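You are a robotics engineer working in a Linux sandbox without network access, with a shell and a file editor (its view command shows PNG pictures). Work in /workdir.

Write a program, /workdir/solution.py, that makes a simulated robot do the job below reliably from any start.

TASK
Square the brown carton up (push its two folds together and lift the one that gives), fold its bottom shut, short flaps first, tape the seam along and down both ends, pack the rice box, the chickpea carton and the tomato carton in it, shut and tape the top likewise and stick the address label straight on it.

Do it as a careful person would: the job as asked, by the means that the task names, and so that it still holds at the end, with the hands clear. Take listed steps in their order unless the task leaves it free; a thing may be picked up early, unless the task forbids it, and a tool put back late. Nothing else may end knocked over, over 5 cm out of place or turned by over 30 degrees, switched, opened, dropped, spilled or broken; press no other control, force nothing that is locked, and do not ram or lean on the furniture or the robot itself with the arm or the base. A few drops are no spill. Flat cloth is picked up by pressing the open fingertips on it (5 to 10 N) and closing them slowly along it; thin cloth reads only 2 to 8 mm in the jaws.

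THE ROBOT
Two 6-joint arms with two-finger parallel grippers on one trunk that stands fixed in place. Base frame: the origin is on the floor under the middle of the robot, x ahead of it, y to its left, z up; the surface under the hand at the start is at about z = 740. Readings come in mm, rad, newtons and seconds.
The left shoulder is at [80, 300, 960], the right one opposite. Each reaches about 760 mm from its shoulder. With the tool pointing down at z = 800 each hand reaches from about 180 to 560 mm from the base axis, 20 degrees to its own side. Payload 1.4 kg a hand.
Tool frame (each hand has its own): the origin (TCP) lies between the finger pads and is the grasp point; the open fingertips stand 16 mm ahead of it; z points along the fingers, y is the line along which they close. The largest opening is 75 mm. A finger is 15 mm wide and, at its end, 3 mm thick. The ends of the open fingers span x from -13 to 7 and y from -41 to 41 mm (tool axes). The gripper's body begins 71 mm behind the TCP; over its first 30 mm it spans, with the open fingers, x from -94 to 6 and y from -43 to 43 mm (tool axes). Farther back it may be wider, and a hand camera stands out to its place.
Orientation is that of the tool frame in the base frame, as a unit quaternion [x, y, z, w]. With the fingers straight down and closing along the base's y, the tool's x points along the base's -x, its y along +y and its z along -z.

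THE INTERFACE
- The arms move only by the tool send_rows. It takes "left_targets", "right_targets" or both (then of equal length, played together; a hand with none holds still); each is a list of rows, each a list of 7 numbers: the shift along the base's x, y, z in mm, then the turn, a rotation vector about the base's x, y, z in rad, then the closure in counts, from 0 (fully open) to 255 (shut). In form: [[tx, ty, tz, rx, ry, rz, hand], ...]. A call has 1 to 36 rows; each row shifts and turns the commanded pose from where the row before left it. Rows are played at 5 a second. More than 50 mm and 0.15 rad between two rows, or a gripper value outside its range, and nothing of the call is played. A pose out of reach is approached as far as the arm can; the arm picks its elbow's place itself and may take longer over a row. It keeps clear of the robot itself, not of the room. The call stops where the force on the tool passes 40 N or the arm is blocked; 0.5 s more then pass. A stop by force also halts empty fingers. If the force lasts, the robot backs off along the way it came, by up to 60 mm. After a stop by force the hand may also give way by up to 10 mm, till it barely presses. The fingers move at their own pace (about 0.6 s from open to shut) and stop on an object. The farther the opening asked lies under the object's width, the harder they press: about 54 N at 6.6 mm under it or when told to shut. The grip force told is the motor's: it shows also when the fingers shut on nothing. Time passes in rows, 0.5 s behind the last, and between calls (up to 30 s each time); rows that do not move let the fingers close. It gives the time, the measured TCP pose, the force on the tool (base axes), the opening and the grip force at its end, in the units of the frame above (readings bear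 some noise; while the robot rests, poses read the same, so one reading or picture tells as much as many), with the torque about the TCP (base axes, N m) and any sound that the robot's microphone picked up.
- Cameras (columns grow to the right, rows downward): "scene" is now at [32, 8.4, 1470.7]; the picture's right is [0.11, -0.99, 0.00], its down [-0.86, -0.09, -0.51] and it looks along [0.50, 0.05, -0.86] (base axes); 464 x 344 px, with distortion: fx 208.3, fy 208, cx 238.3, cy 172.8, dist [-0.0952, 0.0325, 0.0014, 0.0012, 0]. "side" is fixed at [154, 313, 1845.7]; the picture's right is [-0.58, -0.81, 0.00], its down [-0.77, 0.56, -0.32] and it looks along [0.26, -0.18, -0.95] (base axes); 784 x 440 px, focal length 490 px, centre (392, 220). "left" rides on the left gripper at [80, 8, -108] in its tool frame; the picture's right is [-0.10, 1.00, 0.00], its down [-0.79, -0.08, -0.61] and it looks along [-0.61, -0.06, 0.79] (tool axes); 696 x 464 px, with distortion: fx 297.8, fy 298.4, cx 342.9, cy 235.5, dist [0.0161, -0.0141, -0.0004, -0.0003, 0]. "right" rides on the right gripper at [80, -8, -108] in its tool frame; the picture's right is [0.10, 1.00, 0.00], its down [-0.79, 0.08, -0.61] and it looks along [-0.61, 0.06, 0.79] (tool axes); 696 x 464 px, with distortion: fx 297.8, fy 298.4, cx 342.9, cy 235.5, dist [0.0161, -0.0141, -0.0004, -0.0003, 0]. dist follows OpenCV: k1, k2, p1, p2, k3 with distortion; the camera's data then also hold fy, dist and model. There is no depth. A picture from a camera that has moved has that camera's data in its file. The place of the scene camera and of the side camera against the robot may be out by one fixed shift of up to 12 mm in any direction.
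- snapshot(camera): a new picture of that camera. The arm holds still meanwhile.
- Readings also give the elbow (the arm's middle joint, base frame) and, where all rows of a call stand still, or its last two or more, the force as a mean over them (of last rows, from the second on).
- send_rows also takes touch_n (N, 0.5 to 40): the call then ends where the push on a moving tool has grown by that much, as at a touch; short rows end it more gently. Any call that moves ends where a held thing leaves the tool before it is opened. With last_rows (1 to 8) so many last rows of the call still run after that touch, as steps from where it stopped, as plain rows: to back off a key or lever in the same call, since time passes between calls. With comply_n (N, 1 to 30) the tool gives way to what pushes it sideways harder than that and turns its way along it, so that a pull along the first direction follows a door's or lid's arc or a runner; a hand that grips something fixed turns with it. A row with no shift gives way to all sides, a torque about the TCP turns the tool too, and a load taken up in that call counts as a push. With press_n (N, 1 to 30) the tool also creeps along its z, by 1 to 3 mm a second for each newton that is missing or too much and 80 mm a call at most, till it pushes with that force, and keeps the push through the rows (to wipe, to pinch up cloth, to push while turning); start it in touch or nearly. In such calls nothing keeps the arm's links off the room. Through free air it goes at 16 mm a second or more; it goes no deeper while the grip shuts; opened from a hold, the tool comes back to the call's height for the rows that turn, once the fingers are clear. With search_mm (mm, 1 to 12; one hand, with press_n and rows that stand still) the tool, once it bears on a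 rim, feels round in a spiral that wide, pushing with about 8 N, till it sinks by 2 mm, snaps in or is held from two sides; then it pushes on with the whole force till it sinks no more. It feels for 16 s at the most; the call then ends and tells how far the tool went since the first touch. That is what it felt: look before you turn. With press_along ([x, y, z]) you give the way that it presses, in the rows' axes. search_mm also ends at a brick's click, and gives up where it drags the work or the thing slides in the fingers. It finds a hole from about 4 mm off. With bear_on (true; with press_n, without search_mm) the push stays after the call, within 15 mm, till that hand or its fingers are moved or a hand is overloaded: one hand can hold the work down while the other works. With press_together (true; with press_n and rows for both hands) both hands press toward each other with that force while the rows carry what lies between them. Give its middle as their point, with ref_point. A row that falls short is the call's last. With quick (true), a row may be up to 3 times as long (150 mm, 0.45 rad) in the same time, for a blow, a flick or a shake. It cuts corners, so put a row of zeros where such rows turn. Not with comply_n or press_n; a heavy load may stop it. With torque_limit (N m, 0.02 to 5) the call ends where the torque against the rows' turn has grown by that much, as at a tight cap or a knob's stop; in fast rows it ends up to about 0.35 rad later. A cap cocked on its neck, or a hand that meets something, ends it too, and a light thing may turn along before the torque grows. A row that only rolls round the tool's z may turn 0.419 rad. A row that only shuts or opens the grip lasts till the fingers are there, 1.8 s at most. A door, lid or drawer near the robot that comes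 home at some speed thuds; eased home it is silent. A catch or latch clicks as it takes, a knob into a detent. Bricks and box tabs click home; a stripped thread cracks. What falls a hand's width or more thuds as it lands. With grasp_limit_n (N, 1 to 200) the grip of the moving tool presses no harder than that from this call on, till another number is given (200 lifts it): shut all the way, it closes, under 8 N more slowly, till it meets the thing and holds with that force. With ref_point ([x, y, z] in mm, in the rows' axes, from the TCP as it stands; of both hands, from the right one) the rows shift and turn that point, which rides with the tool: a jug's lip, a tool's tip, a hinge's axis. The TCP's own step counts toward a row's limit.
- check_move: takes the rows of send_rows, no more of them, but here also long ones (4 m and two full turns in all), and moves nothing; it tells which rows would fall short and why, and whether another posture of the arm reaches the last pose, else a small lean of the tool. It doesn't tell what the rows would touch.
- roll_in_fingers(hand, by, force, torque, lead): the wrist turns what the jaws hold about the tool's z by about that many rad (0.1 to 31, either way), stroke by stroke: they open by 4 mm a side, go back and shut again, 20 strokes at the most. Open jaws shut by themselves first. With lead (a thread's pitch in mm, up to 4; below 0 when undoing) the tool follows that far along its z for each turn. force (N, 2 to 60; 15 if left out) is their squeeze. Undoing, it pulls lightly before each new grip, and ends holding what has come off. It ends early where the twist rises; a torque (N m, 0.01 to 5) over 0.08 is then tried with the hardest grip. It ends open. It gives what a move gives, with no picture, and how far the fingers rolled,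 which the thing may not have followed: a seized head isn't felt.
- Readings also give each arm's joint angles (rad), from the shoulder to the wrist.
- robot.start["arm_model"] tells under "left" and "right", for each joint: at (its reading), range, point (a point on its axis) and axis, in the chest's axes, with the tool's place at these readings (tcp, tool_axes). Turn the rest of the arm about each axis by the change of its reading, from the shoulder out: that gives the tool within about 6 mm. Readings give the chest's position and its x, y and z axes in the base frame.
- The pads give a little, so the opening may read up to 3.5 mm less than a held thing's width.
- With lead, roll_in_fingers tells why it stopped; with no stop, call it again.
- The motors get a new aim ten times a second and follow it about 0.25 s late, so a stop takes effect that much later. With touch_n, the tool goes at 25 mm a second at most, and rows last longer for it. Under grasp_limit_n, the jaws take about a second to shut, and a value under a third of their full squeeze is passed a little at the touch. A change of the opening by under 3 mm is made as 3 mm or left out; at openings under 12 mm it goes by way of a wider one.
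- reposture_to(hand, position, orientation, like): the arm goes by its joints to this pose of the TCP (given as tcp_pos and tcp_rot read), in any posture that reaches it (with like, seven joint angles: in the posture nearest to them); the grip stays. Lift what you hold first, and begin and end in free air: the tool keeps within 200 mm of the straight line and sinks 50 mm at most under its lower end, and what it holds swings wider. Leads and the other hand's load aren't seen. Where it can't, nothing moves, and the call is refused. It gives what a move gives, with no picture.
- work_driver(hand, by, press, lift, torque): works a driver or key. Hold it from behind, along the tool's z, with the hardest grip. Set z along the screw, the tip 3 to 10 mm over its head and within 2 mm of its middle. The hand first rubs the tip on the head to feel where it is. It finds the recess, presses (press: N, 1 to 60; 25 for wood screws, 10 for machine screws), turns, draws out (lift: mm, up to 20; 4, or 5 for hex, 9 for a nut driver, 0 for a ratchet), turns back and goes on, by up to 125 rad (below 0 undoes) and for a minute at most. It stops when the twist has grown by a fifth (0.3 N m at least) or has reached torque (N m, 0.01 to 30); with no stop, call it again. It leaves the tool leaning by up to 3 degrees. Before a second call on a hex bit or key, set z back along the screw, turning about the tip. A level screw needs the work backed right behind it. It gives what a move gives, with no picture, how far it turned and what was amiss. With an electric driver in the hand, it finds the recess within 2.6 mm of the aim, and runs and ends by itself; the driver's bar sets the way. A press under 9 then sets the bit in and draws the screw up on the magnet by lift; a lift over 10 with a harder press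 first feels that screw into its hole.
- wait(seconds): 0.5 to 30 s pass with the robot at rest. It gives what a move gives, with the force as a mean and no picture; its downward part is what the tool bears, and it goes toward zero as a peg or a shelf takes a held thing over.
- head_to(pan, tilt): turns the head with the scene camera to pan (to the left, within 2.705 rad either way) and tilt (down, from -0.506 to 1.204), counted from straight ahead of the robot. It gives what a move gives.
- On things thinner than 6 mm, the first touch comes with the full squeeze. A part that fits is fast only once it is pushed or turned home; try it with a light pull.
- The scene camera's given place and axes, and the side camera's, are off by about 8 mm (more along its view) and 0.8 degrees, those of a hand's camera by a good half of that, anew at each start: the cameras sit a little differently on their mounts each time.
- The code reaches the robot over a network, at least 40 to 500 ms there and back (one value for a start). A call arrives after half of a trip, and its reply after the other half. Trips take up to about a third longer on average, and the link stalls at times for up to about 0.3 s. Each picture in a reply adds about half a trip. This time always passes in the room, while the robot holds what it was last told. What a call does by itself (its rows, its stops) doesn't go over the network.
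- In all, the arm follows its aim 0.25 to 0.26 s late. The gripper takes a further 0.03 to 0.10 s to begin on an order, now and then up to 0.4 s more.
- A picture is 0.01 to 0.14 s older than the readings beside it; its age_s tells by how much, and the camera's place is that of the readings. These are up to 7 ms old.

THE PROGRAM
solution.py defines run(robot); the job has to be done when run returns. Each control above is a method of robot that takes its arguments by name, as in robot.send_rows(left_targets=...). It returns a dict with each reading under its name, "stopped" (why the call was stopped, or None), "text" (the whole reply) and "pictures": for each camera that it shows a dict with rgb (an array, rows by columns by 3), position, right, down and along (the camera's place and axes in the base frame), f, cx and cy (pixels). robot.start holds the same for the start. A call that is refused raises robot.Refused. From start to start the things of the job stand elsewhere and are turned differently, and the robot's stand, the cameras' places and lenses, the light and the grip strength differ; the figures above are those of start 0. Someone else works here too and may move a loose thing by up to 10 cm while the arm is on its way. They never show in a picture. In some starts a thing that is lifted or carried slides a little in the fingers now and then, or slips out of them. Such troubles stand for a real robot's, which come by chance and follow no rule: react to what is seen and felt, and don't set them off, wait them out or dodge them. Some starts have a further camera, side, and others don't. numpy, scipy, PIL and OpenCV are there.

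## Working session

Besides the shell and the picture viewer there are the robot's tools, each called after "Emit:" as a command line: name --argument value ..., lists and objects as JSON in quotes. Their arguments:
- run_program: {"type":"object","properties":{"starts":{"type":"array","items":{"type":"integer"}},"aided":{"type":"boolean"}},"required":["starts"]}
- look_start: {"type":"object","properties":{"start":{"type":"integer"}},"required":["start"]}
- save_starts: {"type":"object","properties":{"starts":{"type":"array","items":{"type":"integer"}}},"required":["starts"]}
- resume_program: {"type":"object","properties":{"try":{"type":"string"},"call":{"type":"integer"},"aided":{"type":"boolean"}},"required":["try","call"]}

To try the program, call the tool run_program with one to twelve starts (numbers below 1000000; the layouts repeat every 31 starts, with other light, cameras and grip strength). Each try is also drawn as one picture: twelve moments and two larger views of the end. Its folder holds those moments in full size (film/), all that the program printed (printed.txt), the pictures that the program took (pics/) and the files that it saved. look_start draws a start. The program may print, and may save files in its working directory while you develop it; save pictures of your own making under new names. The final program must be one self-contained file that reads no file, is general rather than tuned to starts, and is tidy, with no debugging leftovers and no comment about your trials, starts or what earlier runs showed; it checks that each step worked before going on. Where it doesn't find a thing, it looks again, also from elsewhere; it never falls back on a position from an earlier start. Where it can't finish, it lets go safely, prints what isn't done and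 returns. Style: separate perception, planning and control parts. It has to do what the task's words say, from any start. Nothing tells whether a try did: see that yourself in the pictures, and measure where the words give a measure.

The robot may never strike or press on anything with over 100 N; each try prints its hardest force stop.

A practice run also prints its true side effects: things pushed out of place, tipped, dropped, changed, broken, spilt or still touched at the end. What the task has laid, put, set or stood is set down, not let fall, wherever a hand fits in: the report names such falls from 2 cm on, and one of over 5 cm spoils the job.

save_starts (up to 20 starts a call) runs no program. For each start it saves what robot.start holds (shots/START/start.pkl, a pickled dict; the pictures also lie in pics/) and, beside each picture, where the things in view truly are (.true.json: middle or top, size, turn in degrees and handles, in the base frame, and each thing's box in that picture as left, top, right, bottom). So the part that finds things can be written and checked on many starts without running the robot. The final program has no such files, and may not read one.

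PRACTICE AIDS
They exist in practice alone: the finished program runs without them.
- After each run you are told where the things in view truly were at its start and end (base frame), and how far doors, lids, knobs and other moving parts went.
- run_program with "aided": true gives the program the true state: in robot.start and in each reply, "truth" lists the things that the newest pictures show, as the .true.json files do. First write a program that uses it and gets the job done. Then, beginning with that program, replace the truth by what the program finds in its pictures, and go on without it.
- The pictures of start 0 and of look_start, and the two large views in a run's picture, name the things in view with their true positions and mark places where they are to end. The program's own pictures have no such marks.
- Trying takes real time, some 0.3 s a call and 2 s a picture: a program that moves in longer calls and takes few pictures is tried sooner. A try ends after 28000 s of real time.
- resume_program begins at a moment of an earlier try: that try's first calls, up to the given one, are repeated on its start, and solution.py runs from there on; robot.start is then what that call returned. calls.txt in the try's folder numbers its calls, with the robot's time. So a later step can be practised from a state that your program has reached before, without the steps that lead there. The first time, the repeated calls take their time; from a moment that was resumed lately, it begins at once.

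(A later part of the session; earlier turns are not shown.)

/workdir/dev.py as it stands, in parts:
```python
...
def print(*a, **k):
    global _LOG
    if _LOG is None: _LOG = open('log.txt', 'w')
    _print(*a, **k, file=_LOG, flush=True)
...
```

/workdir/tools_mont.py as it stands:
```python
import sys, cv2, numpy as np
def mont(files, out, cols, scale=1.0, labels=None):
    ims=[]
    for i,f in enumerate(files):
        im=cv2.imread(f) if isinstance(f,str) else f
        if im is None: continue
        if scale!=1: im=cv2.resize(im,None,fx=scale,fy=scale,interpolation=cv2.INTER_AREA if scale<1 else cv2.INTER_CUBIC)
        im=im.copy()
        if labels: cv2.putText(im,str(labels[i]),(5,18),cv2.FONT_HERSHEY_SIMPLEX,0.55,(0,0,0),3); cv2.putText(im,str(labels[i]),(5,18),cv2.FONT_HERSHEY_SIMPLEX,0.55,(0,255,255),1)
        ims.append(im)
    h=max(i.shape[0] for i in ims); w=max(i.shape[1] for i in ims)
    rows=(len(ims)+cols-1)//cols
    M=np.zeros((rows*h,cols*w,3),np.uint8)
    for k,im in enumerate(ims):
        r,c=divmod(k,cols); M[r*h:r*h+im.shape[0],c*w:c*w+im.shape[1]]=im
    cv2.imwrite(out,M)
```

```bash
cd /workdir && cat dev.py e.py mk.sh lg.sh dry.py lib.py
```

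```text
# ---- development hooks
import pickle, os, sys
np.set_printoptions(precision=1, suppress=True, linewidth=200)
DEV = dict(n=0, truth={}, log=[])
_LOG = None
_print = print
def print(*a, **k):
    global _LOG
    if _LOG is None: _LOG = open('log.txt', 'w')
    _print(*a, **k, file=_LOG, flush=True)
def _trace(s, part):
    DEV['n'] += 1
    o = s.read
    extra = [l for l in o['text'].split('\n') if not l.startswith(('stops so far', 'clock', 'left_', 'right_', 'chest', 'head pan')) and 'joints allow' not in l]
    out = '%3d t%5.1f' % (DEV['n'], o['clock'])
    for h in part:
        p, R = s.pose(h)
        out += ' | %s %s e%s r%s F%s o%.1f' % (h[0], np.round(s.aim[h][0]).astype(int), p - s.aim[h][0], np.round(np.degrees(rotvec(R @ s.aim[h][1].T))).astype(int), np.round(s.force(h)).astype(int), s.opening(h))
    print(out.replace('  ', ' ').replace('[ ', '['), _short(' ; '.join(extra))[:300])
    DEV['log'].append((DEV['n'], {k: v for k, v in o.items() if k not in ('pictures', 'text')}, dict(s.aim), dict(s.closure)))
    pickle.dump(DEV['log'], open('reads.pkl', 'wb'))
def _seen(s, camera, reply):
    DEV['n'] += 1
    for t in reply.get('truth', []) or []:
        DEV['truth'][t['name']] = t
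    DEV['last_truth'] = {t['name']: t for t in reply.get('truth', []) or []}
    pic = reply['pictures'][camera]
    cv2.imwrite('p%03d_%s.jpg' % (DEV['n'], camera), pic['rgb'][:, :, ::-1] if camera in ('scene', 'side') else pic['rgb'][::-1, ::-1, ::-1], [1, 92])
    pickle.dump(dict(pic=pic, truth=DEV['last_truth'], read={k: v for k, v in s.read.items() if k not in ('pictures', 'text', 'arm_model')}), open('p%03d_%s.pkl' % (DEV['n'], camera), 'wb'))
    print('%3d picture %s' % (DEV['n'], camera))
Hands.trace = _trace
Hands.seen = _seen
def camR(along, right=(0, 1, 0)):
    return frame(along, right) @ frame([-0.61, 0, 0.79], [0, 1, 0]).T
def look(H, h, target, along, dist, right=(0, 1, 0)):
    R = camR(along, right); c = np.array(target) - unit(along) * dist
    p = c - R @ vec(80, 0, -108)
    if H.model[h].margin(p, R) < 0: print('UNREACH look', p, H.model[h].solve(p, R)[0]); return
    H.go(h, p, R); return H.picture(h)
def carton_state(H, cam='side'):
    H.picture(cam)
    T = DEV['last_truth']
    s = ' '.join('%s=%d' % (''.join(w[0] for w in n.split()[2:]), t['now']) for n, t in sorted(T.items()) if 'now' in t)
    for n in ('brown carton inside',) + tuple(DEV.get('watch', ())):
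        if n in T: s += ' | %s %s y%d t%s' % (n[-6:], np.array(T[n].get('centre', T[n].get('top'))).astype(int), T[n]['yaw'], T[n].get('tilt', ''))
    s += ' | ' + ' '.join(str(T[n]) for n in T if 'tape' in n and 'gun' not in n)
    print('    ', s)
    return T
def _short(t):
    import re
    t = re.sub(r'stopped in row (\d+) \((\w)\w+ hand\): the force on the tool changed by as much.*?tool got', r'TOUCH\1\2', t)
    t = t.replace(' (the readings are from after the stop); the commanded pose is now the measured one', '').replace('the force on the tool passed its limit at', 'FORCE')
    return t.replace(' hand out of reach, approached as far as the arm can', ' OUT').replace(' (1 is at the shoulder)', '')


def flaps(H):
    T=carton_state(H)
    print('       ',' '.join('%s%s%s'%(n[13:14],np.array(T[n]['centre']).astype(int),T[n].get('tilt','')) for n in ('brown carton','brown carton back wall','brown carton left wall','brown carton right wall') if n in T))
    return T
class Eyes:
    def __init__(s,H,room): s.H,s.room=H,room
    def T(s):
        s.H.picture('side'); return DEV['truth']
    def survey(s):
        for t in s.H.robot.start['truth']: DEV['truth'][t['name']]=t
        for h in HANDS: s.H.move(h,REST[h])
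        if 'dry' not in os.getcwd():
            s.H.picture('side')
            for pan in (0.55,-0.55,0):
                s.H.robot.head_to(pan=pan,tilt=1.0); DEV['n']+=1; s.H.picture('scene')
        T=DEV['truth']; room=s.room
        for n in list(ITEMS)+[GUN,FEEDER]: s.find(n,False)
        room.carton=Carton(T['brown carton']['centre'],T['brown carton']['yaw']+180,flat=True)
        room.edge=min(room.parts(n)[0].moved(room.poses[n]).corners()[:,0].min() for n in ITEMS)-20
    def find(s,n,look=True):
        T=s.T() if look and 'dry' not in os.getcwd() else DEV['truth']
        if look and 'dry' in os.getcwd(): return
        t=T[{GUN:'red tape gun',FEEDER:'address label'}.get(n,n)]; R=turn(EZ,t['yaw'])
        if n in ITEMS and n in s.room.poses and R[:,0]@s.room.poses[n][1][:,0]<0: R=turn(EZ,t['yaw']+180)
        s.room.poses[n]=(np.array(t['centre']),R)
def mark(J,label=''):
    H=J.hands
    st=dict(hands={k:v for k,v in vars(H).items() if k not in('robot','room','read')},poses=J.room.poses,edge=J.room.edge,carton=dict(xy=J.room.carton.centre,psi=J.room.carton.psi,tip=J.room.carton.tip,flat=J.room.carton.flat,shut=J.room.carton.shut),job={k:v for k,v in vars(J).items() if k not in('room','hands','eyes')},truth=DEV['truth'])
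    pickle.dump(st,open('state%03d.pkl'%DEV['n'],'wb')); print('=== MARK',DEV['n'],label)
def resume(robot,run,call):
    import glob
    J=Job(robot); d=glob.glob('/workdir/runs/%s*'%run)[0]; st=pickle.load(open(d+'/state%03d.pkl'%call,'rb'))
    vars(J.hands).update(st['hands']); J.room.poses=st['poses']; J.room.edge=st['edge']; J.room.carton=Carton(**st['carton']); vars(J).update(st['job']); DEV['truth']=st['truth']
    DEV['log']=[x for x in pickle.load(open(d+'/reads.pkl','rb')) if x[0]<=call]; DEV['n']=call
    return J
def look_pose(target,cam,right=None):
    along=unit(np.array(target,float)-cam); R=camR(along,np.cross(EZ,along) if right is None else right)
    return np.array(cam,float)-R@vec(80,0,-108),R
def run(robot):
    import traceback
    try: exp(robot)
    except Exception: print(traceback.format_exc()[-900:])
def exp(robot):
    J=resume(robot,'027_start20',60); H=J.hands
    def state():
        H.picture('side'); T=DEV['last_truth']
        g=lambda n:(np.array(T[n]['centre']) if n in T else np.zeros(3))
        lw=[T[n].get('now') for n in ('brown carton left wall','brown carton right wall') if n in T]
        print('    tips',H.tip('left'),H.tip('right'),'L',g('brown carton left wall'),'R',g('brown carton right wall'),lw,T.get('brown carton',{}).get('tilt'),T.get('brown carton',{}).get('yaw'))
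        return lw[0] if lw else 90
    for trial,F in enumerate((12,12,20)):
        c=J.room.carton; plan=Carrying(J.room,c.but(xy=(470,0),psi=90,tip=90)); start=plan.start.pose
        if trial:
            for h in HANDS: H.move(h,plan.at(h,start,plan.OUTSIDE+20),'carton')
            H.play({h:[plan.at(h,start,20)] for h in HANDS},speed=80)
            H.play({h:[plan.at(h,start,-20)] for h in HANDS},touch_n=5)
        out={h:(H.tip(h)-start[0])@c.left*SIDE[h]-123.5 for h in HANDS}; print('TRIAL',out)
        def go(pose,F):
            H.play({h:[plan.at(h,pose,out[h])+([(-SIDE[h]*F*pose[1][:,0],TIP)],)] for h in HANDS},speed=60,spin=0.4)
            return state()
        go(start,F); ok=True
        for k in (0,.17,.21,.25,.29,.33,.45,.6,.8,1):
            if abs(go(plan.between(k),F)-90)>6: ok=False; H.picture('left'); H.picture('right'); break
        if ok: break
        H.play({h:[(H.pose(h)[0]+EY*SIDE[h]*50,H.pose(h)[1])] for h in HANDS},speed=50); H.settle(*HANDS)
        if state()<45: break
        T=DEV['last_truth']; t=T['brown carton']; J.room.carton=c.but(xy=t['centre'],psi=t['yaw']+180)
    H.picture('scene')
#!/bin/bash
cd /workdir; cat src/*.py dev.py e.py > solution.py; python3 -m py_compile solution.py
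#!/bin/bash
d=$(ls -d /workdir/runs/${1:-}* | tail -1); grep -v "picture" $d/log.txt | cut -c1-${2:-230}
# kinematic dry run of solution.py
import sys,os,pickle,json,glob,numpy as np
src=open('/workdir/solution.py').read()
os.makedirs('/tmp/dry',exist_ok=True); os.chdir('/tmp/dry')
G={'__name__':'sol'}; exec(compile(src,'solution.py','exec'),G)
Rot=G['Rot']; Box=G['Box']; turn=G['turn']; EZ=G['EZ']; vec=G['vec']
def truth(i):
    T={}
    for f in glob.glob(f'/workdir/shots/{i}/pics/*.true.json'):
        for t in json.load(open(f))['things']: T[t['name']]=t
    return T
class Fake:
    class Refused(Exception): pass
    def __init__(s,i,state=None):
        s.start=pickle.load(open(f'/workdir/shots/{i}/start.pkl','rb')); s.T=truth(i); s.start['truth']=list(s.T.values())
        if state: s.start.update(state)
        for o in os.environ.get('OBS','').split():
            n,v=o.split(':'); v=[float(x) for x in v.split(',')]
            for k,t in s.T.items():
                if n in k: t['centre'][:2]=v[:2]; t['yaw']=v[2]
        s.o={k:v for k,v in s.start.items() if k not in('pictures',)}; s.n=0
        s.M={h:G['ArmModel'](h) for h in G['HANDS']}; T=s.T
        s.obs={n[:4]:Box(T[n]['centre'],T[n]['size'],T[n]['yaw']) for n in('rice box','chickpea carton','tomato carton')}
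        l=T['address label']; Rl=turn(EZ,l['yaw']); s.obs['feeder']=Box(np.array(l['centre'])+Rl[:,1]*26-EZ*38,[120,118,75],l['yaw'])
        if 'red tape gun' in T:
            g=T['red tape gun']; Rg=turn(EZ,g['yaw']); gc=np.array(g['centre'])
            s.obs['roll']=Box(gc+Rg@vec(36,7.5,0),[100,100,58],Rg); s.obs['handle']=Box(gc+Rg@vec(-89,-17,0),[128,24,36],Rg)
        s.obs['table']=Box([800,0,640],[1100,2000,200],0); s.obs['beam']=Box([0,0,835],[260,900,80],0)
    def pose(s,h): return np.array(s.o[h+'_tcp_pos']),Rot.from_quat(s.o[h+'_tcp_rot']).as_matrix()
    def send_rows(s,left_targets=None,right_targets=None,**k):
        s.n+=1; rows={h:r for h,r in(('left',left_targets),('right',right_targets)) if r}; worst={}; s.o['stopped']=None; s.o['text']=''
        for i in range(len(next(iter(rows.values())))):
            sp={}
            for h in G['HANDS']:
                p,R=s.pose(h)
                if h in rows:
                    r=rows[h][i]; assert np.linalg.norm(r[:3])<=50 and np.linalg.norm(r[3:6])<=0.15 or k.get('quick')
                    r=np.array(r); ref=s.pose('right')[0]+k['ref_point'] if 'ref_point' in k and i==0 and h=='left' else locals().get('ref')
                    if 'ref_point' in k: p=ref+Rot.from_rotvec(r[3:6]).as_matrix()@(p-ref); ref=ref+(r[:3] if h=='right' else 0)
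                    p=p+r[:3]; R=Rot.from_rotvec(r[3:6]).as_matrix()@R
                    s.o[h+'_opening']=max(75*(1-r[6]/255),24 if 'grasp_limit_n' in k else 0)
                sp[h]=G['spheres_at'](h,[(p,R)],s.o[h+'_opening'])[0]
                if h in rows:
                    low=np.min(sp[h][:,2]-sp[h][:,3])-740
                    if 'touch_n' in k and low<0 and r[2]<0: p=p-EZ*low; s.o['stopped']='touch'; sp[h]=G['spheres_at'](h,[(p,R)],s.o[h+'_opening'])[0]
                    s.o[h+'_tcp_pos']=list(p); s.o[h+'_tcp_rot']=list(Rot.from_matrix(R).as_quat())
                    q,m=s.M[h].solve(p,R)
                    if m<0.03 and m<worst.get(h+' REACH',(9,))[0]: worst[h+' REACH']=(round(m,2),i,np.round(q,2).tolist(),np.round(p).tolist())
                    for n,b in list(s.obs.items())[3:4]+list(s.obs.items())[-2:]:
                        c=G['clearance'](sp[h],[b])
                        if c<(-1 if n=='table' else 5) and c<worst.get(h+' '+n,(99,))[0]: worst[h+' '+n]=(round(c),i)
            g=G['gap_between'](sp['left'],sp['right'])
            if g<15 and g<worst.get('hands',(99,))[0]: worst['hands']=(round(g),i)
            if s.o['stopped']: break
        s.o['clock']+=0.2*i+0.7
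        if worst: print(s.n,str(worst).replace('np.float64',''))
        return dict(s.o)
    def snapshot(s,camera):
        s.n+=1; return dict(truth=list(s.T.values()),pictures={camera:s.start['pictures'][camera]},text='',stopped=None)
    def __getattr__(s,n):
        def f(**k): s.n+=1; return dict(s.o)
        return f
state=None
if len(sys.argv)>3:
    state=[x for x in pickle.load(open(glob.glob('/workdir/runs/%s*'%sys.argv[2])[0]+'/reads.pkl','rb')) if x[0]<=int(sys.argv[3])][-1][1]
r=Fake(int(sys.argv[1]),state); G['run'](r); print('calls',r.n,'t',r.o['clock']); os.system("grep -v -e '^ *[0-9]* t' -e picture -e 'bbf' -e '^ *$' -e '^        ' log.txt")
import glob,pickle,json,sys,os
for f in sorted(glob.glob('/workdir/src/*.py')): exec(compile(open(f).read(),f,'exec'))
from tools_mont import mont
np.set_printoptions(precision=1,suppress=True,linewidth=200)
def start(i): return pickle.load(open(f'/workdir/shots/{i}/start.pkl','rb'))
def truth(i):
    T={}
    for f in glob.glob(f'/workdir/shots/{i}/pics/*.true.json'):
        for t in json.load(open(f))['things']: T[t['name']]=t
    return T
def rundir(run): return sorted(glob.glob('/workdir/runs/*'))[-1] if run=='last' else glob.glob('/workdir/runs/%s*'%run)[0]
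def pic(run,n): return pickle.load(open(glob.glob(rundir(run)+'/p%03d_*.pkl'%n)[0],'rb'))
def plots(series,cols=3,w=330,h=230,out='/workdir/v/a.png'):
    """series: list of (title, [(x,y),...])"""
    rows=(len(series)+cols-1)//cols; im=np.full((rows*h,cols*w,3),255,np.uint8)
    C=[(200,0,0),(0,0,220),(0,150,0),(0,140,220),(150,0,150),(0,0,0)]
    for k,(t,xs) in enumerate(series):
        X=np.concatenate([x for x,y in xs]);Y=np.concatenate([y for x,y in xs]); x0,x1,y0,y1=X.min(),X.max()+1e-9,Y.min(),Y.max()+1e-9
        ox,oy=(k%cols)*w,(k//cols)*h
        P=lambda x,y:(int(ox+10+(x-x0)/(x1-x0)*(w-20)),int(oy+h-10-(y-y0)/(y1-y0)*(h-35)))
        cv2.rectangle(im,P(x0,y0),P(x1,y1),(180,180,180))
        if x0<0<x1: cv2.line(im,P(0,y0),P(0,y1),(200,200,200))
        if y0<0<y1: cv2.line(im,P(x0,0),P(x1,0),(200,200,200))
        for j,(x,y) in enumerate(xs):
            for u,v in zip(x,y): cv2.circle(im,P(u,v),2,C[j%6],-1)
        cv2.putText(im,'%s x[%.3g,%.3g] y[%.3g,%.3g]'%(t,x0,x1,y0,y1),(ox+5,oy+15),0,0.42,(0,0,0))
    cv2.imwrite(out,im)
def true_room(T):
    room=Room()
    for n in ITEMS:
        room.poses[n]=(np.array(T[n]['centre']),turn(EZ,T[n]['yaw']))
    if 'red tape gun' in T: room.poses[GUN]=(np.array(T['red tape gun']['centre']),turn(EZ,T['red tape gun']['yaw']))
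    l=T['address label']; Rl=turn(EZ,l['yaw']); room.poses[FEEDER]=(np.array(l['centre']),Rl)
    room.carton=Carton(T['brown carton']['centre'],T['brown carton']['yaw']+180,flat=True)
    room.edge=min(room.parts(n)[0].moved(room.poses[n]).corners()[:,0].min() for n in ITEMS)
    return room
```

View /workdir/start0/pics/000_side.png

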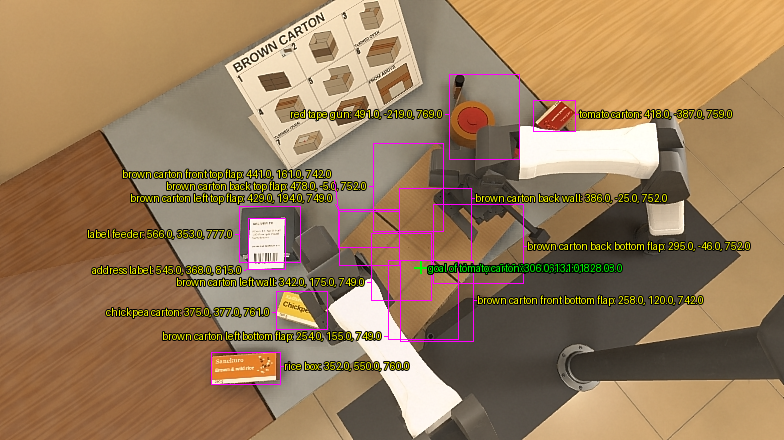

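View /workdir/start0/pics/000_scene.png

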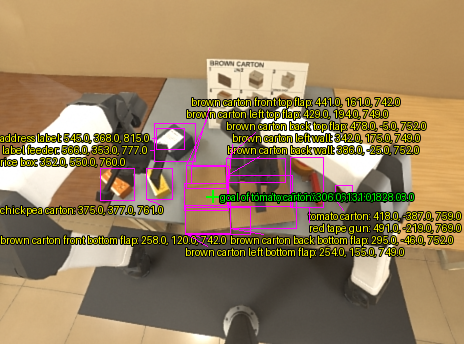

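```bash
cd /workdir && ls runs; ./lg.sh 028 220 | head -70; cat show.py; python3 - <<'E'
import json
print(json.dumps(json.load(open('/workdir/shots/0/pics/000_side.true.json')))[:4500])
E
```

```text
003_start0
004_start0
005_start0
006_start25
007_start4
008_start11
009_start11
010_start11
011_start11
012_start11
013_start11
014_start11
015_start11
016_start11
017_start11
018_start11
019_start11
020_start11
021_start11
022_start11
023_start11
024_start4
025_start4
026_start0
026_start20
026_start4
026_start7
027_start20
028_start20
    best clamp the carton 1.0 (110, 25)
    best clamp the carton 0.95 (100, 30)
TRIAL {'left': np.float64(1.365259716777686), 'right': np.float64(2.514841785406418)}
 61 t100.8 | l [473 105 833] e[5.  5.2 -2.6] r[1 0 2] F[-1 9 0] o75.0 | r [493 -158 831] e[6.3 -4.9 -1. ] r[-1 -1 -2] F[2 -8 0] o74.9 
    tips [484.4  95.9 828.5] [ 504.3 -147.7  828.6] L [492.  94. 829.] R [ 501. -150.  829.] [89.4, 89.4] 0 -88.0
 63 t102.0 | l [473 105 845] e[3.8 4.7 -5.9] r[1 0 2] F[1 8 -2] o75.0 | r [493 -158 843] e[5.6 -5.1 -3.5] r[-1 -1 -2] F[2 -8 -2] o75.0 
    tips [483.1  95.4 837. ] [ 503.6 -147.9  838.1] L [490.  94. 836.] R [ 500. -150.  837.] [89.2, 89.2] 0 -88.0
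 65 t103.5 | l [471 110 880] e[3.4 4.3 -6.5] r[1 0 1] F[1 8 -2] o75.0 | r [487 -154 879] e[4.4 -5.4 -5. ] r[-1 -1 -2] F[3 -9 -1] o75.0 
    tips [480.3  99.8 870.1] [ 496.6 -144.   871.5] L [489.  98. 871.] R [ 493. -145.  875.] [90.0, 90.0] 16 -89.0
 67 t104.5 | l [471 111 887] e[2.8 4.1 -6.7] r[1 0 1] F[0 9 -1] o75.0 | r [486 -152 887] e[4.6 -5.4 -6. ] r[-2 -1 -2] F[2 -10 -1] o75.0 
    tips [479.3 100.6 876.7] [ 495.6 -143.   877.4] L [488.  99. 877.] R [ 492. -144.  881.] [90.1, 90.1] 19 -89.0
 69 t105.5 | l [471 112 894] e[1.5 1.4 -3.8] r[1 -1 1] F[-1 3 0] o75.0 | r [485 -151 894] e[1.7 -2.5 -4.5] r[-1 0 0] F[0 -3 0] o75.0 
    tips [477.4  99.  885.9] [ 491.1 -138.9  885.6] L [456.  98. 829.] R [ 491. -138.  877.] [72.4, 72.4] 12 -82.0
 73 t107.7 | l [473 164 890] e[-1.1 -0.4 -1.5] r[0 0 0] F[-2 0 1] o75.0 | r [487 -204 889] e[-2.2 1.1 -0.7] r[0 0 0] F[-2 1 1] o75.0 
    tips [476.2 148.6 884.4] [ 488.8 -187.8  885. ] L [452. 105. 824.] R [ 490. -135.  823.] [70.4, 70.4] 0 -81.0
    best clamp the carton 0.65 (110, 20)
    best clamp the carton 1.0 (110, 25)
 75 t110.4 | l [433 201 830] e[1.1 0.6 1.4] r[0 0 0] F[0 0 -1] o75.0 
 76 t111.7 | r [491 -176 831] e[0.6 -0.8 0.8] r[0 -1 0] F[-1 0 0] o75.0 
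 77 t112.9 | l [438 169 830] e[-1.2 -0.2 -0.3] r[0 0 0] F[-1 -1 0] o75.0 | r [486 -144 831] e[-0.3 -0.8 -0.4] r[0 0 0] F[0 -1 0] o75.0 
 78 t114.7 | l [440 150 830] e[0. 0. 0.] r[0 0 0] F[0 2 -1] o75.0 | r [484 -126 831] e[0. 0. 0.] r[0 0 0] F[-1 -2 2] o75.0 TOUCH1l
TRIAL {'left': np.float64(0.5865243705210617), 'right': np.float64(1.2404002063091042)}
 79 t115.5 | l [437 144 831] e[2.8 3.3 -1. ] r[0 0 1] F[-2 9 2] o74.9 | r [475 -119 832] e[5.2 -4.4 -1.3] r[-1 -1 -1] F[2 -8 2] o74.8 
    tips [445.7 133.2 828.9] [ 482.9 -107.6  829.1] L [447. 130. 829.] R [ 488. -111.  829.] [88.5, 88.4] 0 -80.0
 81 t116.7 | l [436 144 843] e[2.4 3.3 -3.3] r[0 0 1] F[-1 8 -2] o75.0 | r [475 -119 844] e[4. -4.7 -3.9] r[-1 -1 -1] F[2 -7 -2] o75.0 
    tips [445.3 133.2 838.5] [ 481.6 -107.9  838.4] L [446. 130. 838.] R [ 487. -110.  837.] [88.8, 88.8] 0 -80.0
 83 t118.2 | l [441 143 878] e[2.9 3.7 -4.5] r[1 0 1] F[0 10 -2] o75.0 | r [473 -121 880] e[3.8 -3.6 -6.4] r[-1 -1 -1] F[2 -11 -2] o75.0 
    tips [449.9 131.8 870.6] [ 479.7 -109.3  870. ] L [452. 130. 873.] R [ 484. -112.  870.] [89.9, 89.9] 16 -82.0
 85 t119.2 | l [443 143 885] e[3.  3.9 -5.6] r[1 0 2] F[-2 10 -1] o75.0 | r [473 -122 887] e[3.1 -3.8 -7.1] r[-1 -1 -1] F[0 -8 0] o75.0 
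    tips [451.  131.6 876.1] [ 478.7 -110.2  876. ] L [454. 130. 879.] R [ 484. -112.  877.] [90.0, 90.0] 20 -83.0
 87 t120.3 | l [444 142 891] e[2.7 3.3 -5.6] r[1 0 1] F[-2 10 -2] o75.0 | r [473 -122 893] e[2.6 -4.4 -6.9] r[-1 -1 -1] F[0 -9 0] o75.0 
    tips [451.7 130.5 882.3] [ 477.8 -111.3  882.5] L [455. 129. 885.] R [ 483. -113.  883.] [90.1, 90.1] 24 -83.0
 89 t121.3 | l [445 142 897] e[3.5 3.2 -4. ] r[1 -1 1] F[-1 7 -1] o75.0 | r [473 -123 899] e[1.7 -3.4 -5.3] r[-1 -1 -1] F[0 -6 -1] o75.0 
    tips [453.6 130.  889.5] [ 476.4 -110.9  889.8] L [455. 128. 894.] R [ 460. -115.  874.] [97.5, 97.5] 25 -89.0
 93 t123.5 | l [449 195 893] e[0.3 -0.5 -1. ] r[0 0 0] F[-2 0 2] o75.0 | r [474 -176 894] e[-1.7 1. -2. ] r[0 0 0] F[-2 1 1] o75.0 
    tips [453.8 179.5 888.4] [ 474.6 -159.9  887.8] L [402. 101. 825.] R [ 445. -139.  824.] [71.5, 71.5] 0 -80.0
    best clamp the carton 0.08 (120, 25)
    best clamp the carton 0.95 (100, 30)
 95 t126.3 | l [381 194 831] e[-0.1 0.2 -0.3] r[0 0 0] F[0 0 0] o75.0 
 96 t129.1 | r [445 -181 830] e[1. -0.4 0.4] r[0 -1 0] F[0 0 1] o75.0 
 97 t130.3 | l [386 162 831] e[-0.5 -1.2 0.8] r[0 0 0] F[-1 0 2] o75.0 | r [439 -150 830] e[-0.6 -0.7 1.1] r[0 0 0] F[1 -1 0] o75.0 
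 98 t132.0 | l [389 146 832] e[0. 0. 0.] r[0 0 0] F[0 0 3] o74.9 | r [437 -135 831] e[0. 0. 0.] r[0 0 0] F[-1 0 2] o75.0 TOUCH1l
TRIAL {'left': np.float64(3.3543411545530546), 'right': np.float64(4.931390377986503)}
 99 t133.0 | l [380 137 837] e[3.1 4.3 -3.6] r[1 0 2] F[-2 8 1] o75.0 | r [418 -125 832] e[7. -4.1 -2. ] r[-1 0 -2] F[2 -9 1] o74.9 
    tips [389.7 127.3 830.2] [ 428.9 -113.7  828.7] L [390. 124. 829.] R [ 435. -116.  829.] [88.2, 88.2] 0 -79.0
101 t134.1 | l [380 137 849] e[3.8 4.4 -4.9] r[1 1 2] F[-2 9 -2] o75.0 | r [419 -125 844] e[6.4 -4. -2.7] r[-1 0 -2] F[1 -10 -1] o74.9 
    tips [390.4 127.4 840.8] [ 428.3 -113.6  840. ] L [390. 124. 839.] R [ 434. -116.  839.] [88.3, 88.3] 0 -80.0
103 t135.7 | l [394 137 884] e[1.3 2.6 -3. ] r[1 0 1] F[0 4 0] o75.0 | r [425 -126 882] e[3.8 -1.8 -3.9] r[-1 0 -1] F[0 -4 -1] o75.0 
    tips [401.2 124.7 877.5] [ 432.1 -112.2  875.5] L [394. 124. 828.] R [ 445. -110.  871.] [73.8, 73.7] 10 -78.0
107 t138.0 | l [396 189 881] e[0.5 0.6 -0.5] r[1 1 0] F[0 -1 -1] o75.0 | r [429 -178 878] e[-1.  1.6 -1.1] r[0 0 1] F[-2 0 0] o75.0 
    tips [401.7 175.3 876.8] [ 430.9 -160.5  874.5] L [395. 113. 825.] R [ 444. -125.  824.] [71.3, 71.3] 0 -79.0
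import sys,glob,os,re
from tools_mont import *
# usage: show.py run cols scale pattern...
run=sys.argv[1]
d=sorted(glob.glob('/workdir/runs/*'),key=lambda s:s)[-1] if run=='last' else glob.glob('/workdir/runs/%s*'%run)[0]
cols=int(sys.argv[2]); sc=float(sys.argv[3]); fs=[]
for p in sys.argv[4:]:
    if p.isdigit(): fs+=sorted(glob.glob(d+'/p%03d_*.jpg'%int(p)))
    elif re.fullmatch(r'\d+-\d+',p):
        a,b=map(int,p.split('-')); fs+=[f for f in sorted(glob.glob(d+'/p*_*.jpg')) if a<=int(os.path.basename(f)[1:4])<=b]
    else: fs+=sorted(glob.glob(d+'/'+p))
mont(fs,'/workdir/v/a.png',cols,sc,[os.path.basename(f)[:-4] for f in fs]); print(d,len(fs))
{"time_s": 0.0, "things": [{"name": "brown carton", "centre": [349.0, 141.0, 742.0], "size": [240.0, 101.0, 4.0], "yaw": -77.0, "tilt": 0, "foot_top_z": [740.0, 743.0]}, {"name": "rice box", "centre": [352.0, 550.0, 760.0], "size": [135.0, 56.0, 40.0], "yaw": -122.0, "tilt": 0, "foot_top_z": [740.0, 780.0], "box": [211, 352, 280, 384]}, {"name": "brown carton inside", "top": [306.0, 131.0, 828.0], "size": [228.0, 158.0], "yaw": -77.0}, {"name": "chickpea carton", "centre": [375.0, 377.0, 761.0], "size": [125.0, 56.0, 42.0], "yaw": -141.0, "tilt": 0, "foot_top_z": [740.0, 782.0], "box": [276, 291, 327, 329]}, {"name": "tomato carton", "centre": [418.0, -387.0, 759.0], "size": [95.0, 54.0, 38.0], "yaw": 99.0, "tilt": 0, "foot_top_z": [740.0, 778.0], "box": [533, 100, 575, 131]}, {"name": "address label", "centre": [545.0, 368.0, 815.0], "size": [76.0, 114.0, 0.0], "yaw": -123.0, "tilt": 0, "foot_top_z": [814.0, 816.0], "box": [248, 218, 285, 269]}, {"name": "brown carton back bottom flap", "centre": [295.0, -46.0, 752.0], "handles": [[269.0, -91.0, 752.0]], "moves": "turns", "axis": [0.22, -0.98, 0.0], "pivot": [337.0, -36.0,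 752.0], "now": 0.0, "shut_open": [90.0, 0.0], "box": [433, 204, 523, 283]}, {"name": "brown carton back wall", "centre": [386.0, -25.0, 752.0], "moves": "turns", "axis": [-0.98, -0.22, 0.0], "pivot": [413.0, -142.0, 750.0], "now": 178.0, "shut_open": [90.0, 0.0], "box": [399, 188, 471, 260]}, {"name": "brown carton front bottom flap", "centre": [258.0, 120.0, 742.0], "handles": [[215.0, 150.0, 742.0]], "moves": "turns", "axis": [-0.22, 0.98, 0.0], "pivot": [300.0, 129.0, 742.0], "now": 0.0, "shut_open": [90.0, 0.0], "box": [400, 260, 473, 341]}, {"name": "brown carton left bottom flap", "centre": [254.0, 155.0, 749.0], "handles": [[226.0, 121.0, 750.0]], "moves": "turns", "axis": [0.22, -0.98, 0.03], "pivot": [296.0, 165.0, 749.0], "now": 0.0, "shut_open": [90.0, 0.0], "box": [388, 260, 458, 339]}, {"name": "brown carton left wall", "centre": [342.0, 175.0, 749.0], "moves": "turns", "axis": [-0.98, -0.22, 0.0], "pivot": [360.0, 92.0, 750.0], "now": 2.0, "shut_open": [90.0, 0.0], "box": [371, 233, 431, 300]}, {"name": "brown carton back top flap", "centre": [478.0, -5.0, 752.0], "handles": [[512.0, 3.0, 752.0]], "moves": "turns", "axis": [-0.22, 0.98, 0.0], "pivot": [436.0, -14.0, 752.0], "now": 0.0, "shut_open": [90.0, 0.0], "box": [373, 143, 443, 231]}, {"name": "brown carton left top flap", "centre": [429.0, 194.0, 749.0], "handles": [[463.0, 202.0, 749.0]], "moves": "turns", "axis": [-0.22, 0.98, -0.03], "pivot": [387.0, 185.0, 749.0], "now": 0.0, "shut_open": [90.0, 0.0], "box": [339, 211, 399, 265]}, {"name": "brown carton front top flap", "centre": [441.0, 161.0, 742.0], "handles": [[475.0, 169.0, 742.0]], "moves": "turns", "axis": [0.22, -0.98, 0.0], "pivot": [399.0, 152.0, 742.0], "now": 0.0, "shut_open": [90.0, 0.0], "box": [338, 209, 399, 247]}, {"name": "red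 tape gun", "centre": [491.0, -219.0, 769.0], "size": [307.0, 125.0, 58.0], "yaw": 7.0, "tilt": 0, "foot_top_z": [740.0, 798.0], "handles": [[400.0, -247.0, 769.0]], "box": [449, 74, 519, 159]}, {"name": "label feeder", "centre": [566.0, 353.0, 777.0], "size": [120.0, 118.0, 75.0], "yaw": -123.0, "tilt": 0, "foot_top_z": [740.0, 815.0], "box": [239, 206, 300, 262]}]}
```

```bash
cd /workdir && ls v; for r in 003 004 005 006 007 016 017 018; do echo $r; ls runs/${r}* | grep -v pkl | tr '\n' ' '; echo; done; cat runs/028_start20/printed.txt | head; ls runs/028_start20 | grep -v '^p[0-9]'
```

```text
a.png
b.png
003
calls.txt film film.png pics printed.txt solution.py 
004
calls.txt film film.png pics printed.txt solution.py 
005
calls.txt film film.png p003_right.jpg p006_right.jpg p008_right.jpg p011_side.jpg p012_right.jpg p014_side.jpg p015_scene.jpg p018_left.jpg p020_left.jpg p022_left.jpg p025_side.jpg p026_scene.jpg p028_left.jpg p030_left.jpg p033_side.jpg p034_scene.jpg p036_left.jpg p038_left.jpg pics printed.txt solution.py 
006
calls.txt film film.png p002_left.jpg p003_right.jpg p009_left.jpg p010_right.jpg p011_side.jpg p013_side.jpg p015_side.jpg p017_side.jpg p019_side.jpg p021_side.jpg p023_side.jpg p025_side.jpg p026_left.jpg p027_right.jpg p028_scene.jpg p030_side.jpg p032_side.jpg p034_side.jpg p035_scene.jpg pics printed.txt solution.py 
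007
calls.txt film film.png p003_scene.jpg p007_scene.jpg p010_scene.jpg p013_scene.jpg p016_scene.jpg pics printed.txt solution.py 
016
calls.txt film film.png log.txt p068_side.jpg p070_right.jpg p074_side.jpg p076_side.jpg p078_scene.jpg pics printed.txt solution.py 
017
calls.txt film film.png log.txt p080_left.jpg p083_left.jpg p085_left.jpg p087_left.jpg p089_left.jpg p091_left.jpg p093_left.jpg p095_left.jpg p097_left.jpg p098_side.jpg pics printed.txt solution.py 
018
calls.txt film film.png log.txt p065_side.jpg p067_side.jpg p069_side.jpg p071_side.jpg p072_scene.jpg p074_side.jpg p075_scene.jpg p077_side.jpg p079_side.jpg pics printed.txt solution.py 
calls.txt
film
film.png
log.txt
pics
printed.txt
reads.pkl
solution.py
```

```bash
cd /workdir && python3 show.py 005 2 1.0 3 6 8 12 && cp v/a.png v/b.png && python3 show.py 017 3 0.7 80 83 85 87 89 91 93 95 97
```

```text
/workdir/runs/005_start0 4
/workdir/runs/017_start11 9
```

View /workdir/v/b.png

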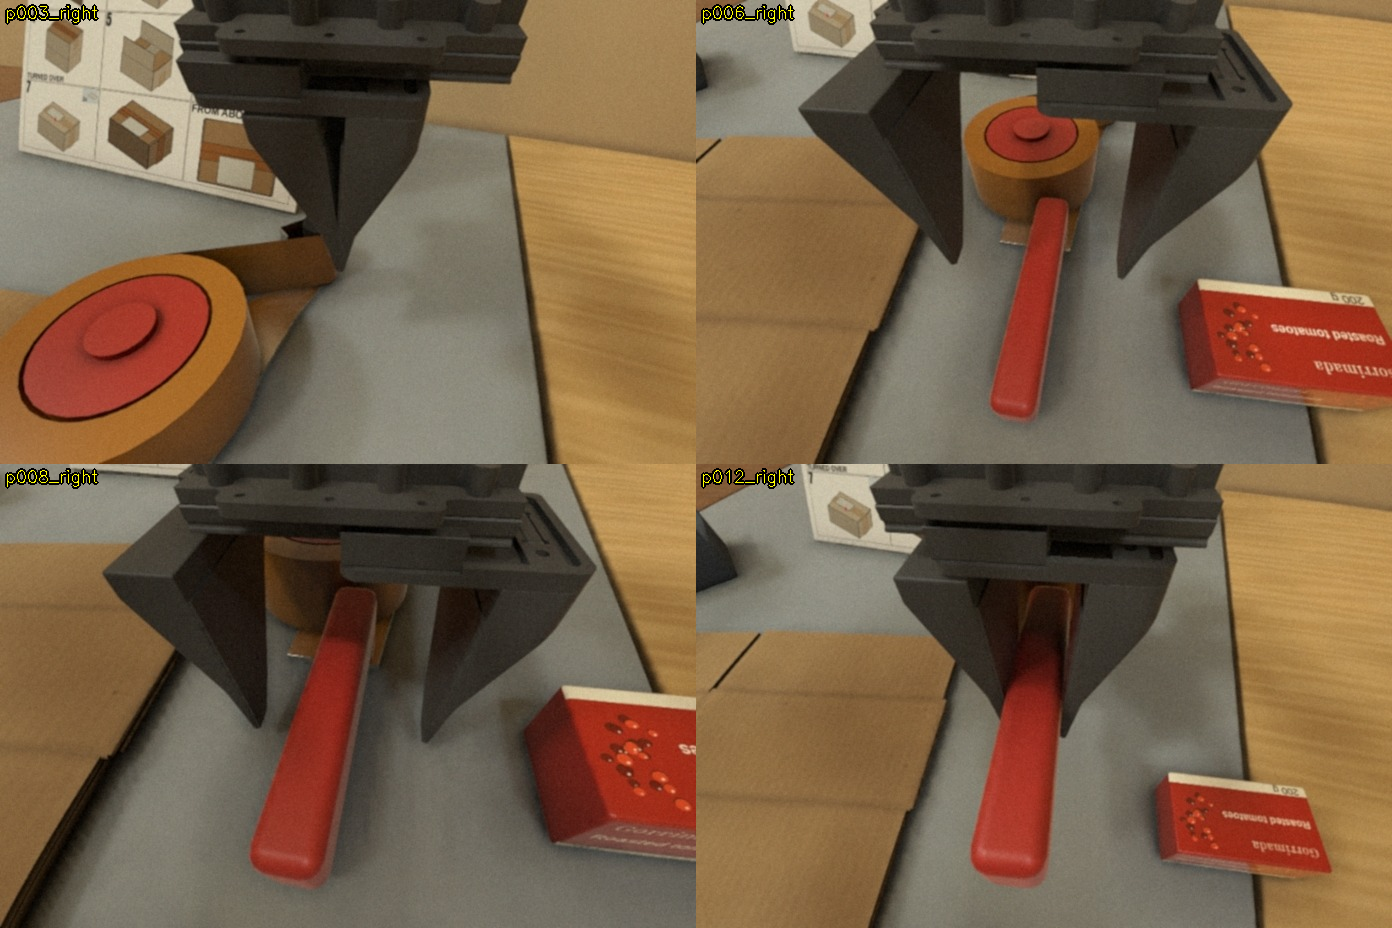

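View /workdir/v/a.png

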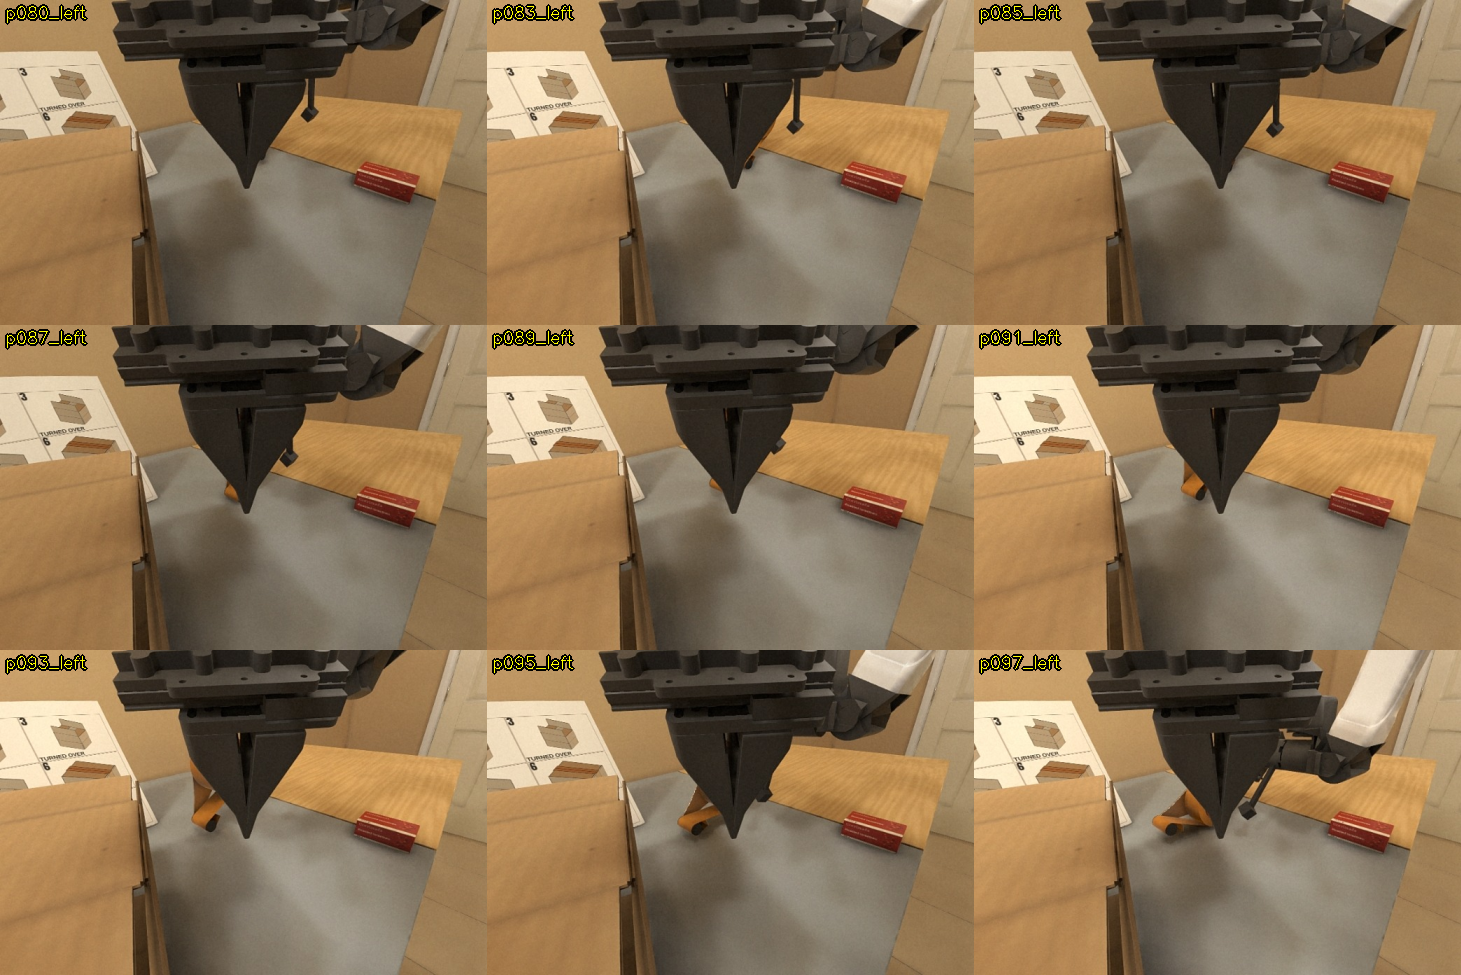

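```bash
cd /workdir && ls runs/003_start0/pics runs/004_start0/pics | grep png | tr '\n' ' '; python3 - <<'E'
import glob
from tools_mont import mont
fs=sorted(glob.glob('/workdir/runs/003_start0/pics/*.png'))+sorted(glob.glob('/workdir/runs/004_start0/pics/*.png'))
fs=[f for f in fs if '000_' not in f]
mont(fs,'/workdir/v/a.png',5,0.42,[f[14:17]+f.split('/')[-1][:-4] for f in fs])
E
```

```text
000_left.png 000_right.png 000_scene.png 000_side.png 002_right.png 003_scene.png 005_right.png 007_right.png 009_left.png 012_left.png 013_scene.png 000_left.png 000_right.png 000_scene.png 000_side.png 003_right.png 006_right.png 008_right.png 012_right.png 014_right.png 016_right.png 019_right.png 021_right.png 026_left.png 029_left.png 030_scene.png 032_left.png 038_left.png 
```

View /workdir/v/a.png

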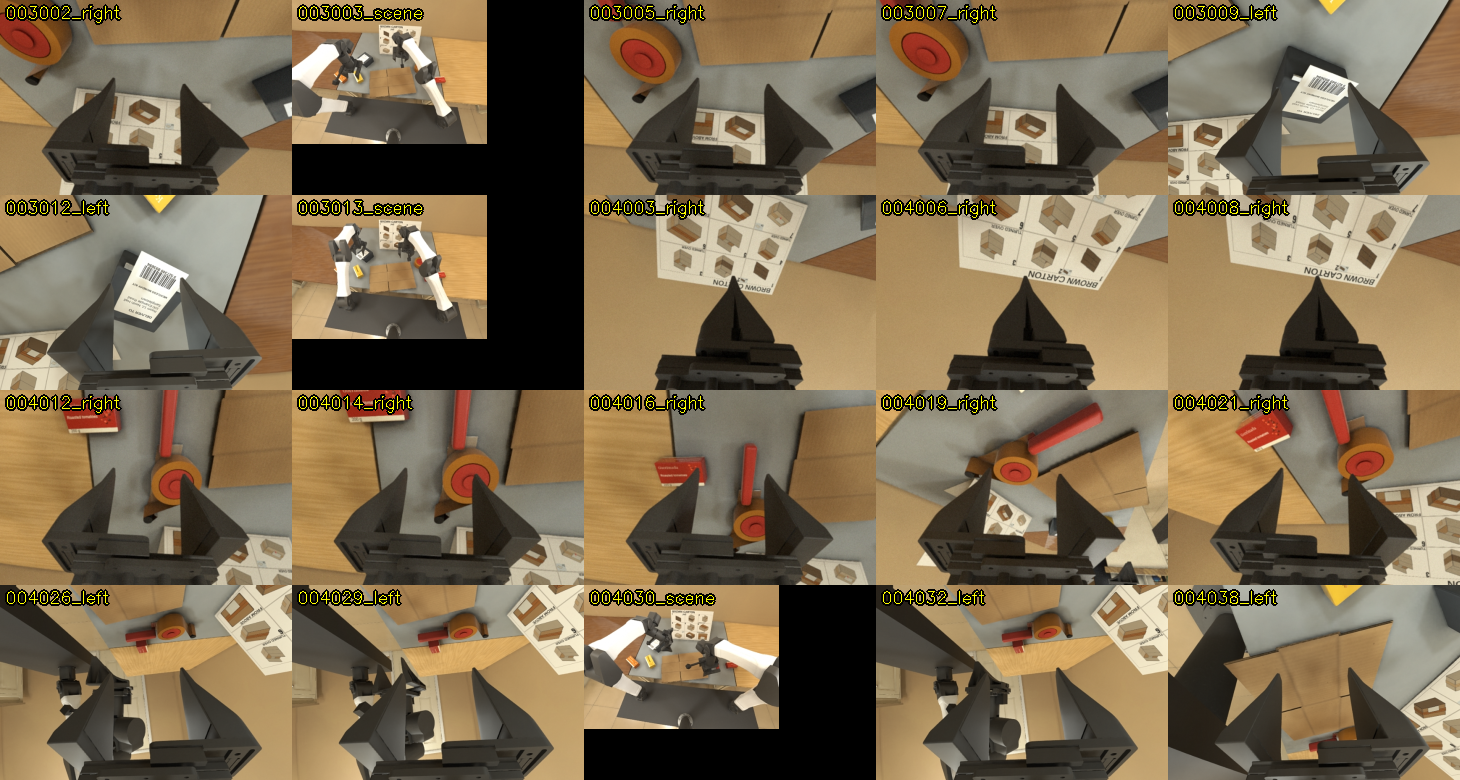

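```bash
cd /workdir && python3 - <<'E'
import cv2,numpy as np
def c(f,x0,y0,x1,y1,s):
    im=cv2.imread(f)[y0:y1,x0:x1][::-1,::-1]; return cv2.resize(im,s,interpolation=cv2.INTER_CUBIC)
a=c('runs/004_start0/pics/014_right.png',320,100,530,330,(480,526))
b=c('runs/004_start0/pics/019_right.png',190,110,400,250,(780,526))
d=c('runs/004_start0/pics/003_right.png',150,0,540,245,(780,490))
e=c('runs/003_start0/pics/005_right.png',50,50,250,260,(480,490))
im=np.vstack([np.hstack([a,b]),np.hstack([e,d])]); im=(255*(im/255.)**0.7).astype(np.uint8)
cv2.imwrite('v/a.png',im)
E
```

```text
(no output)
```

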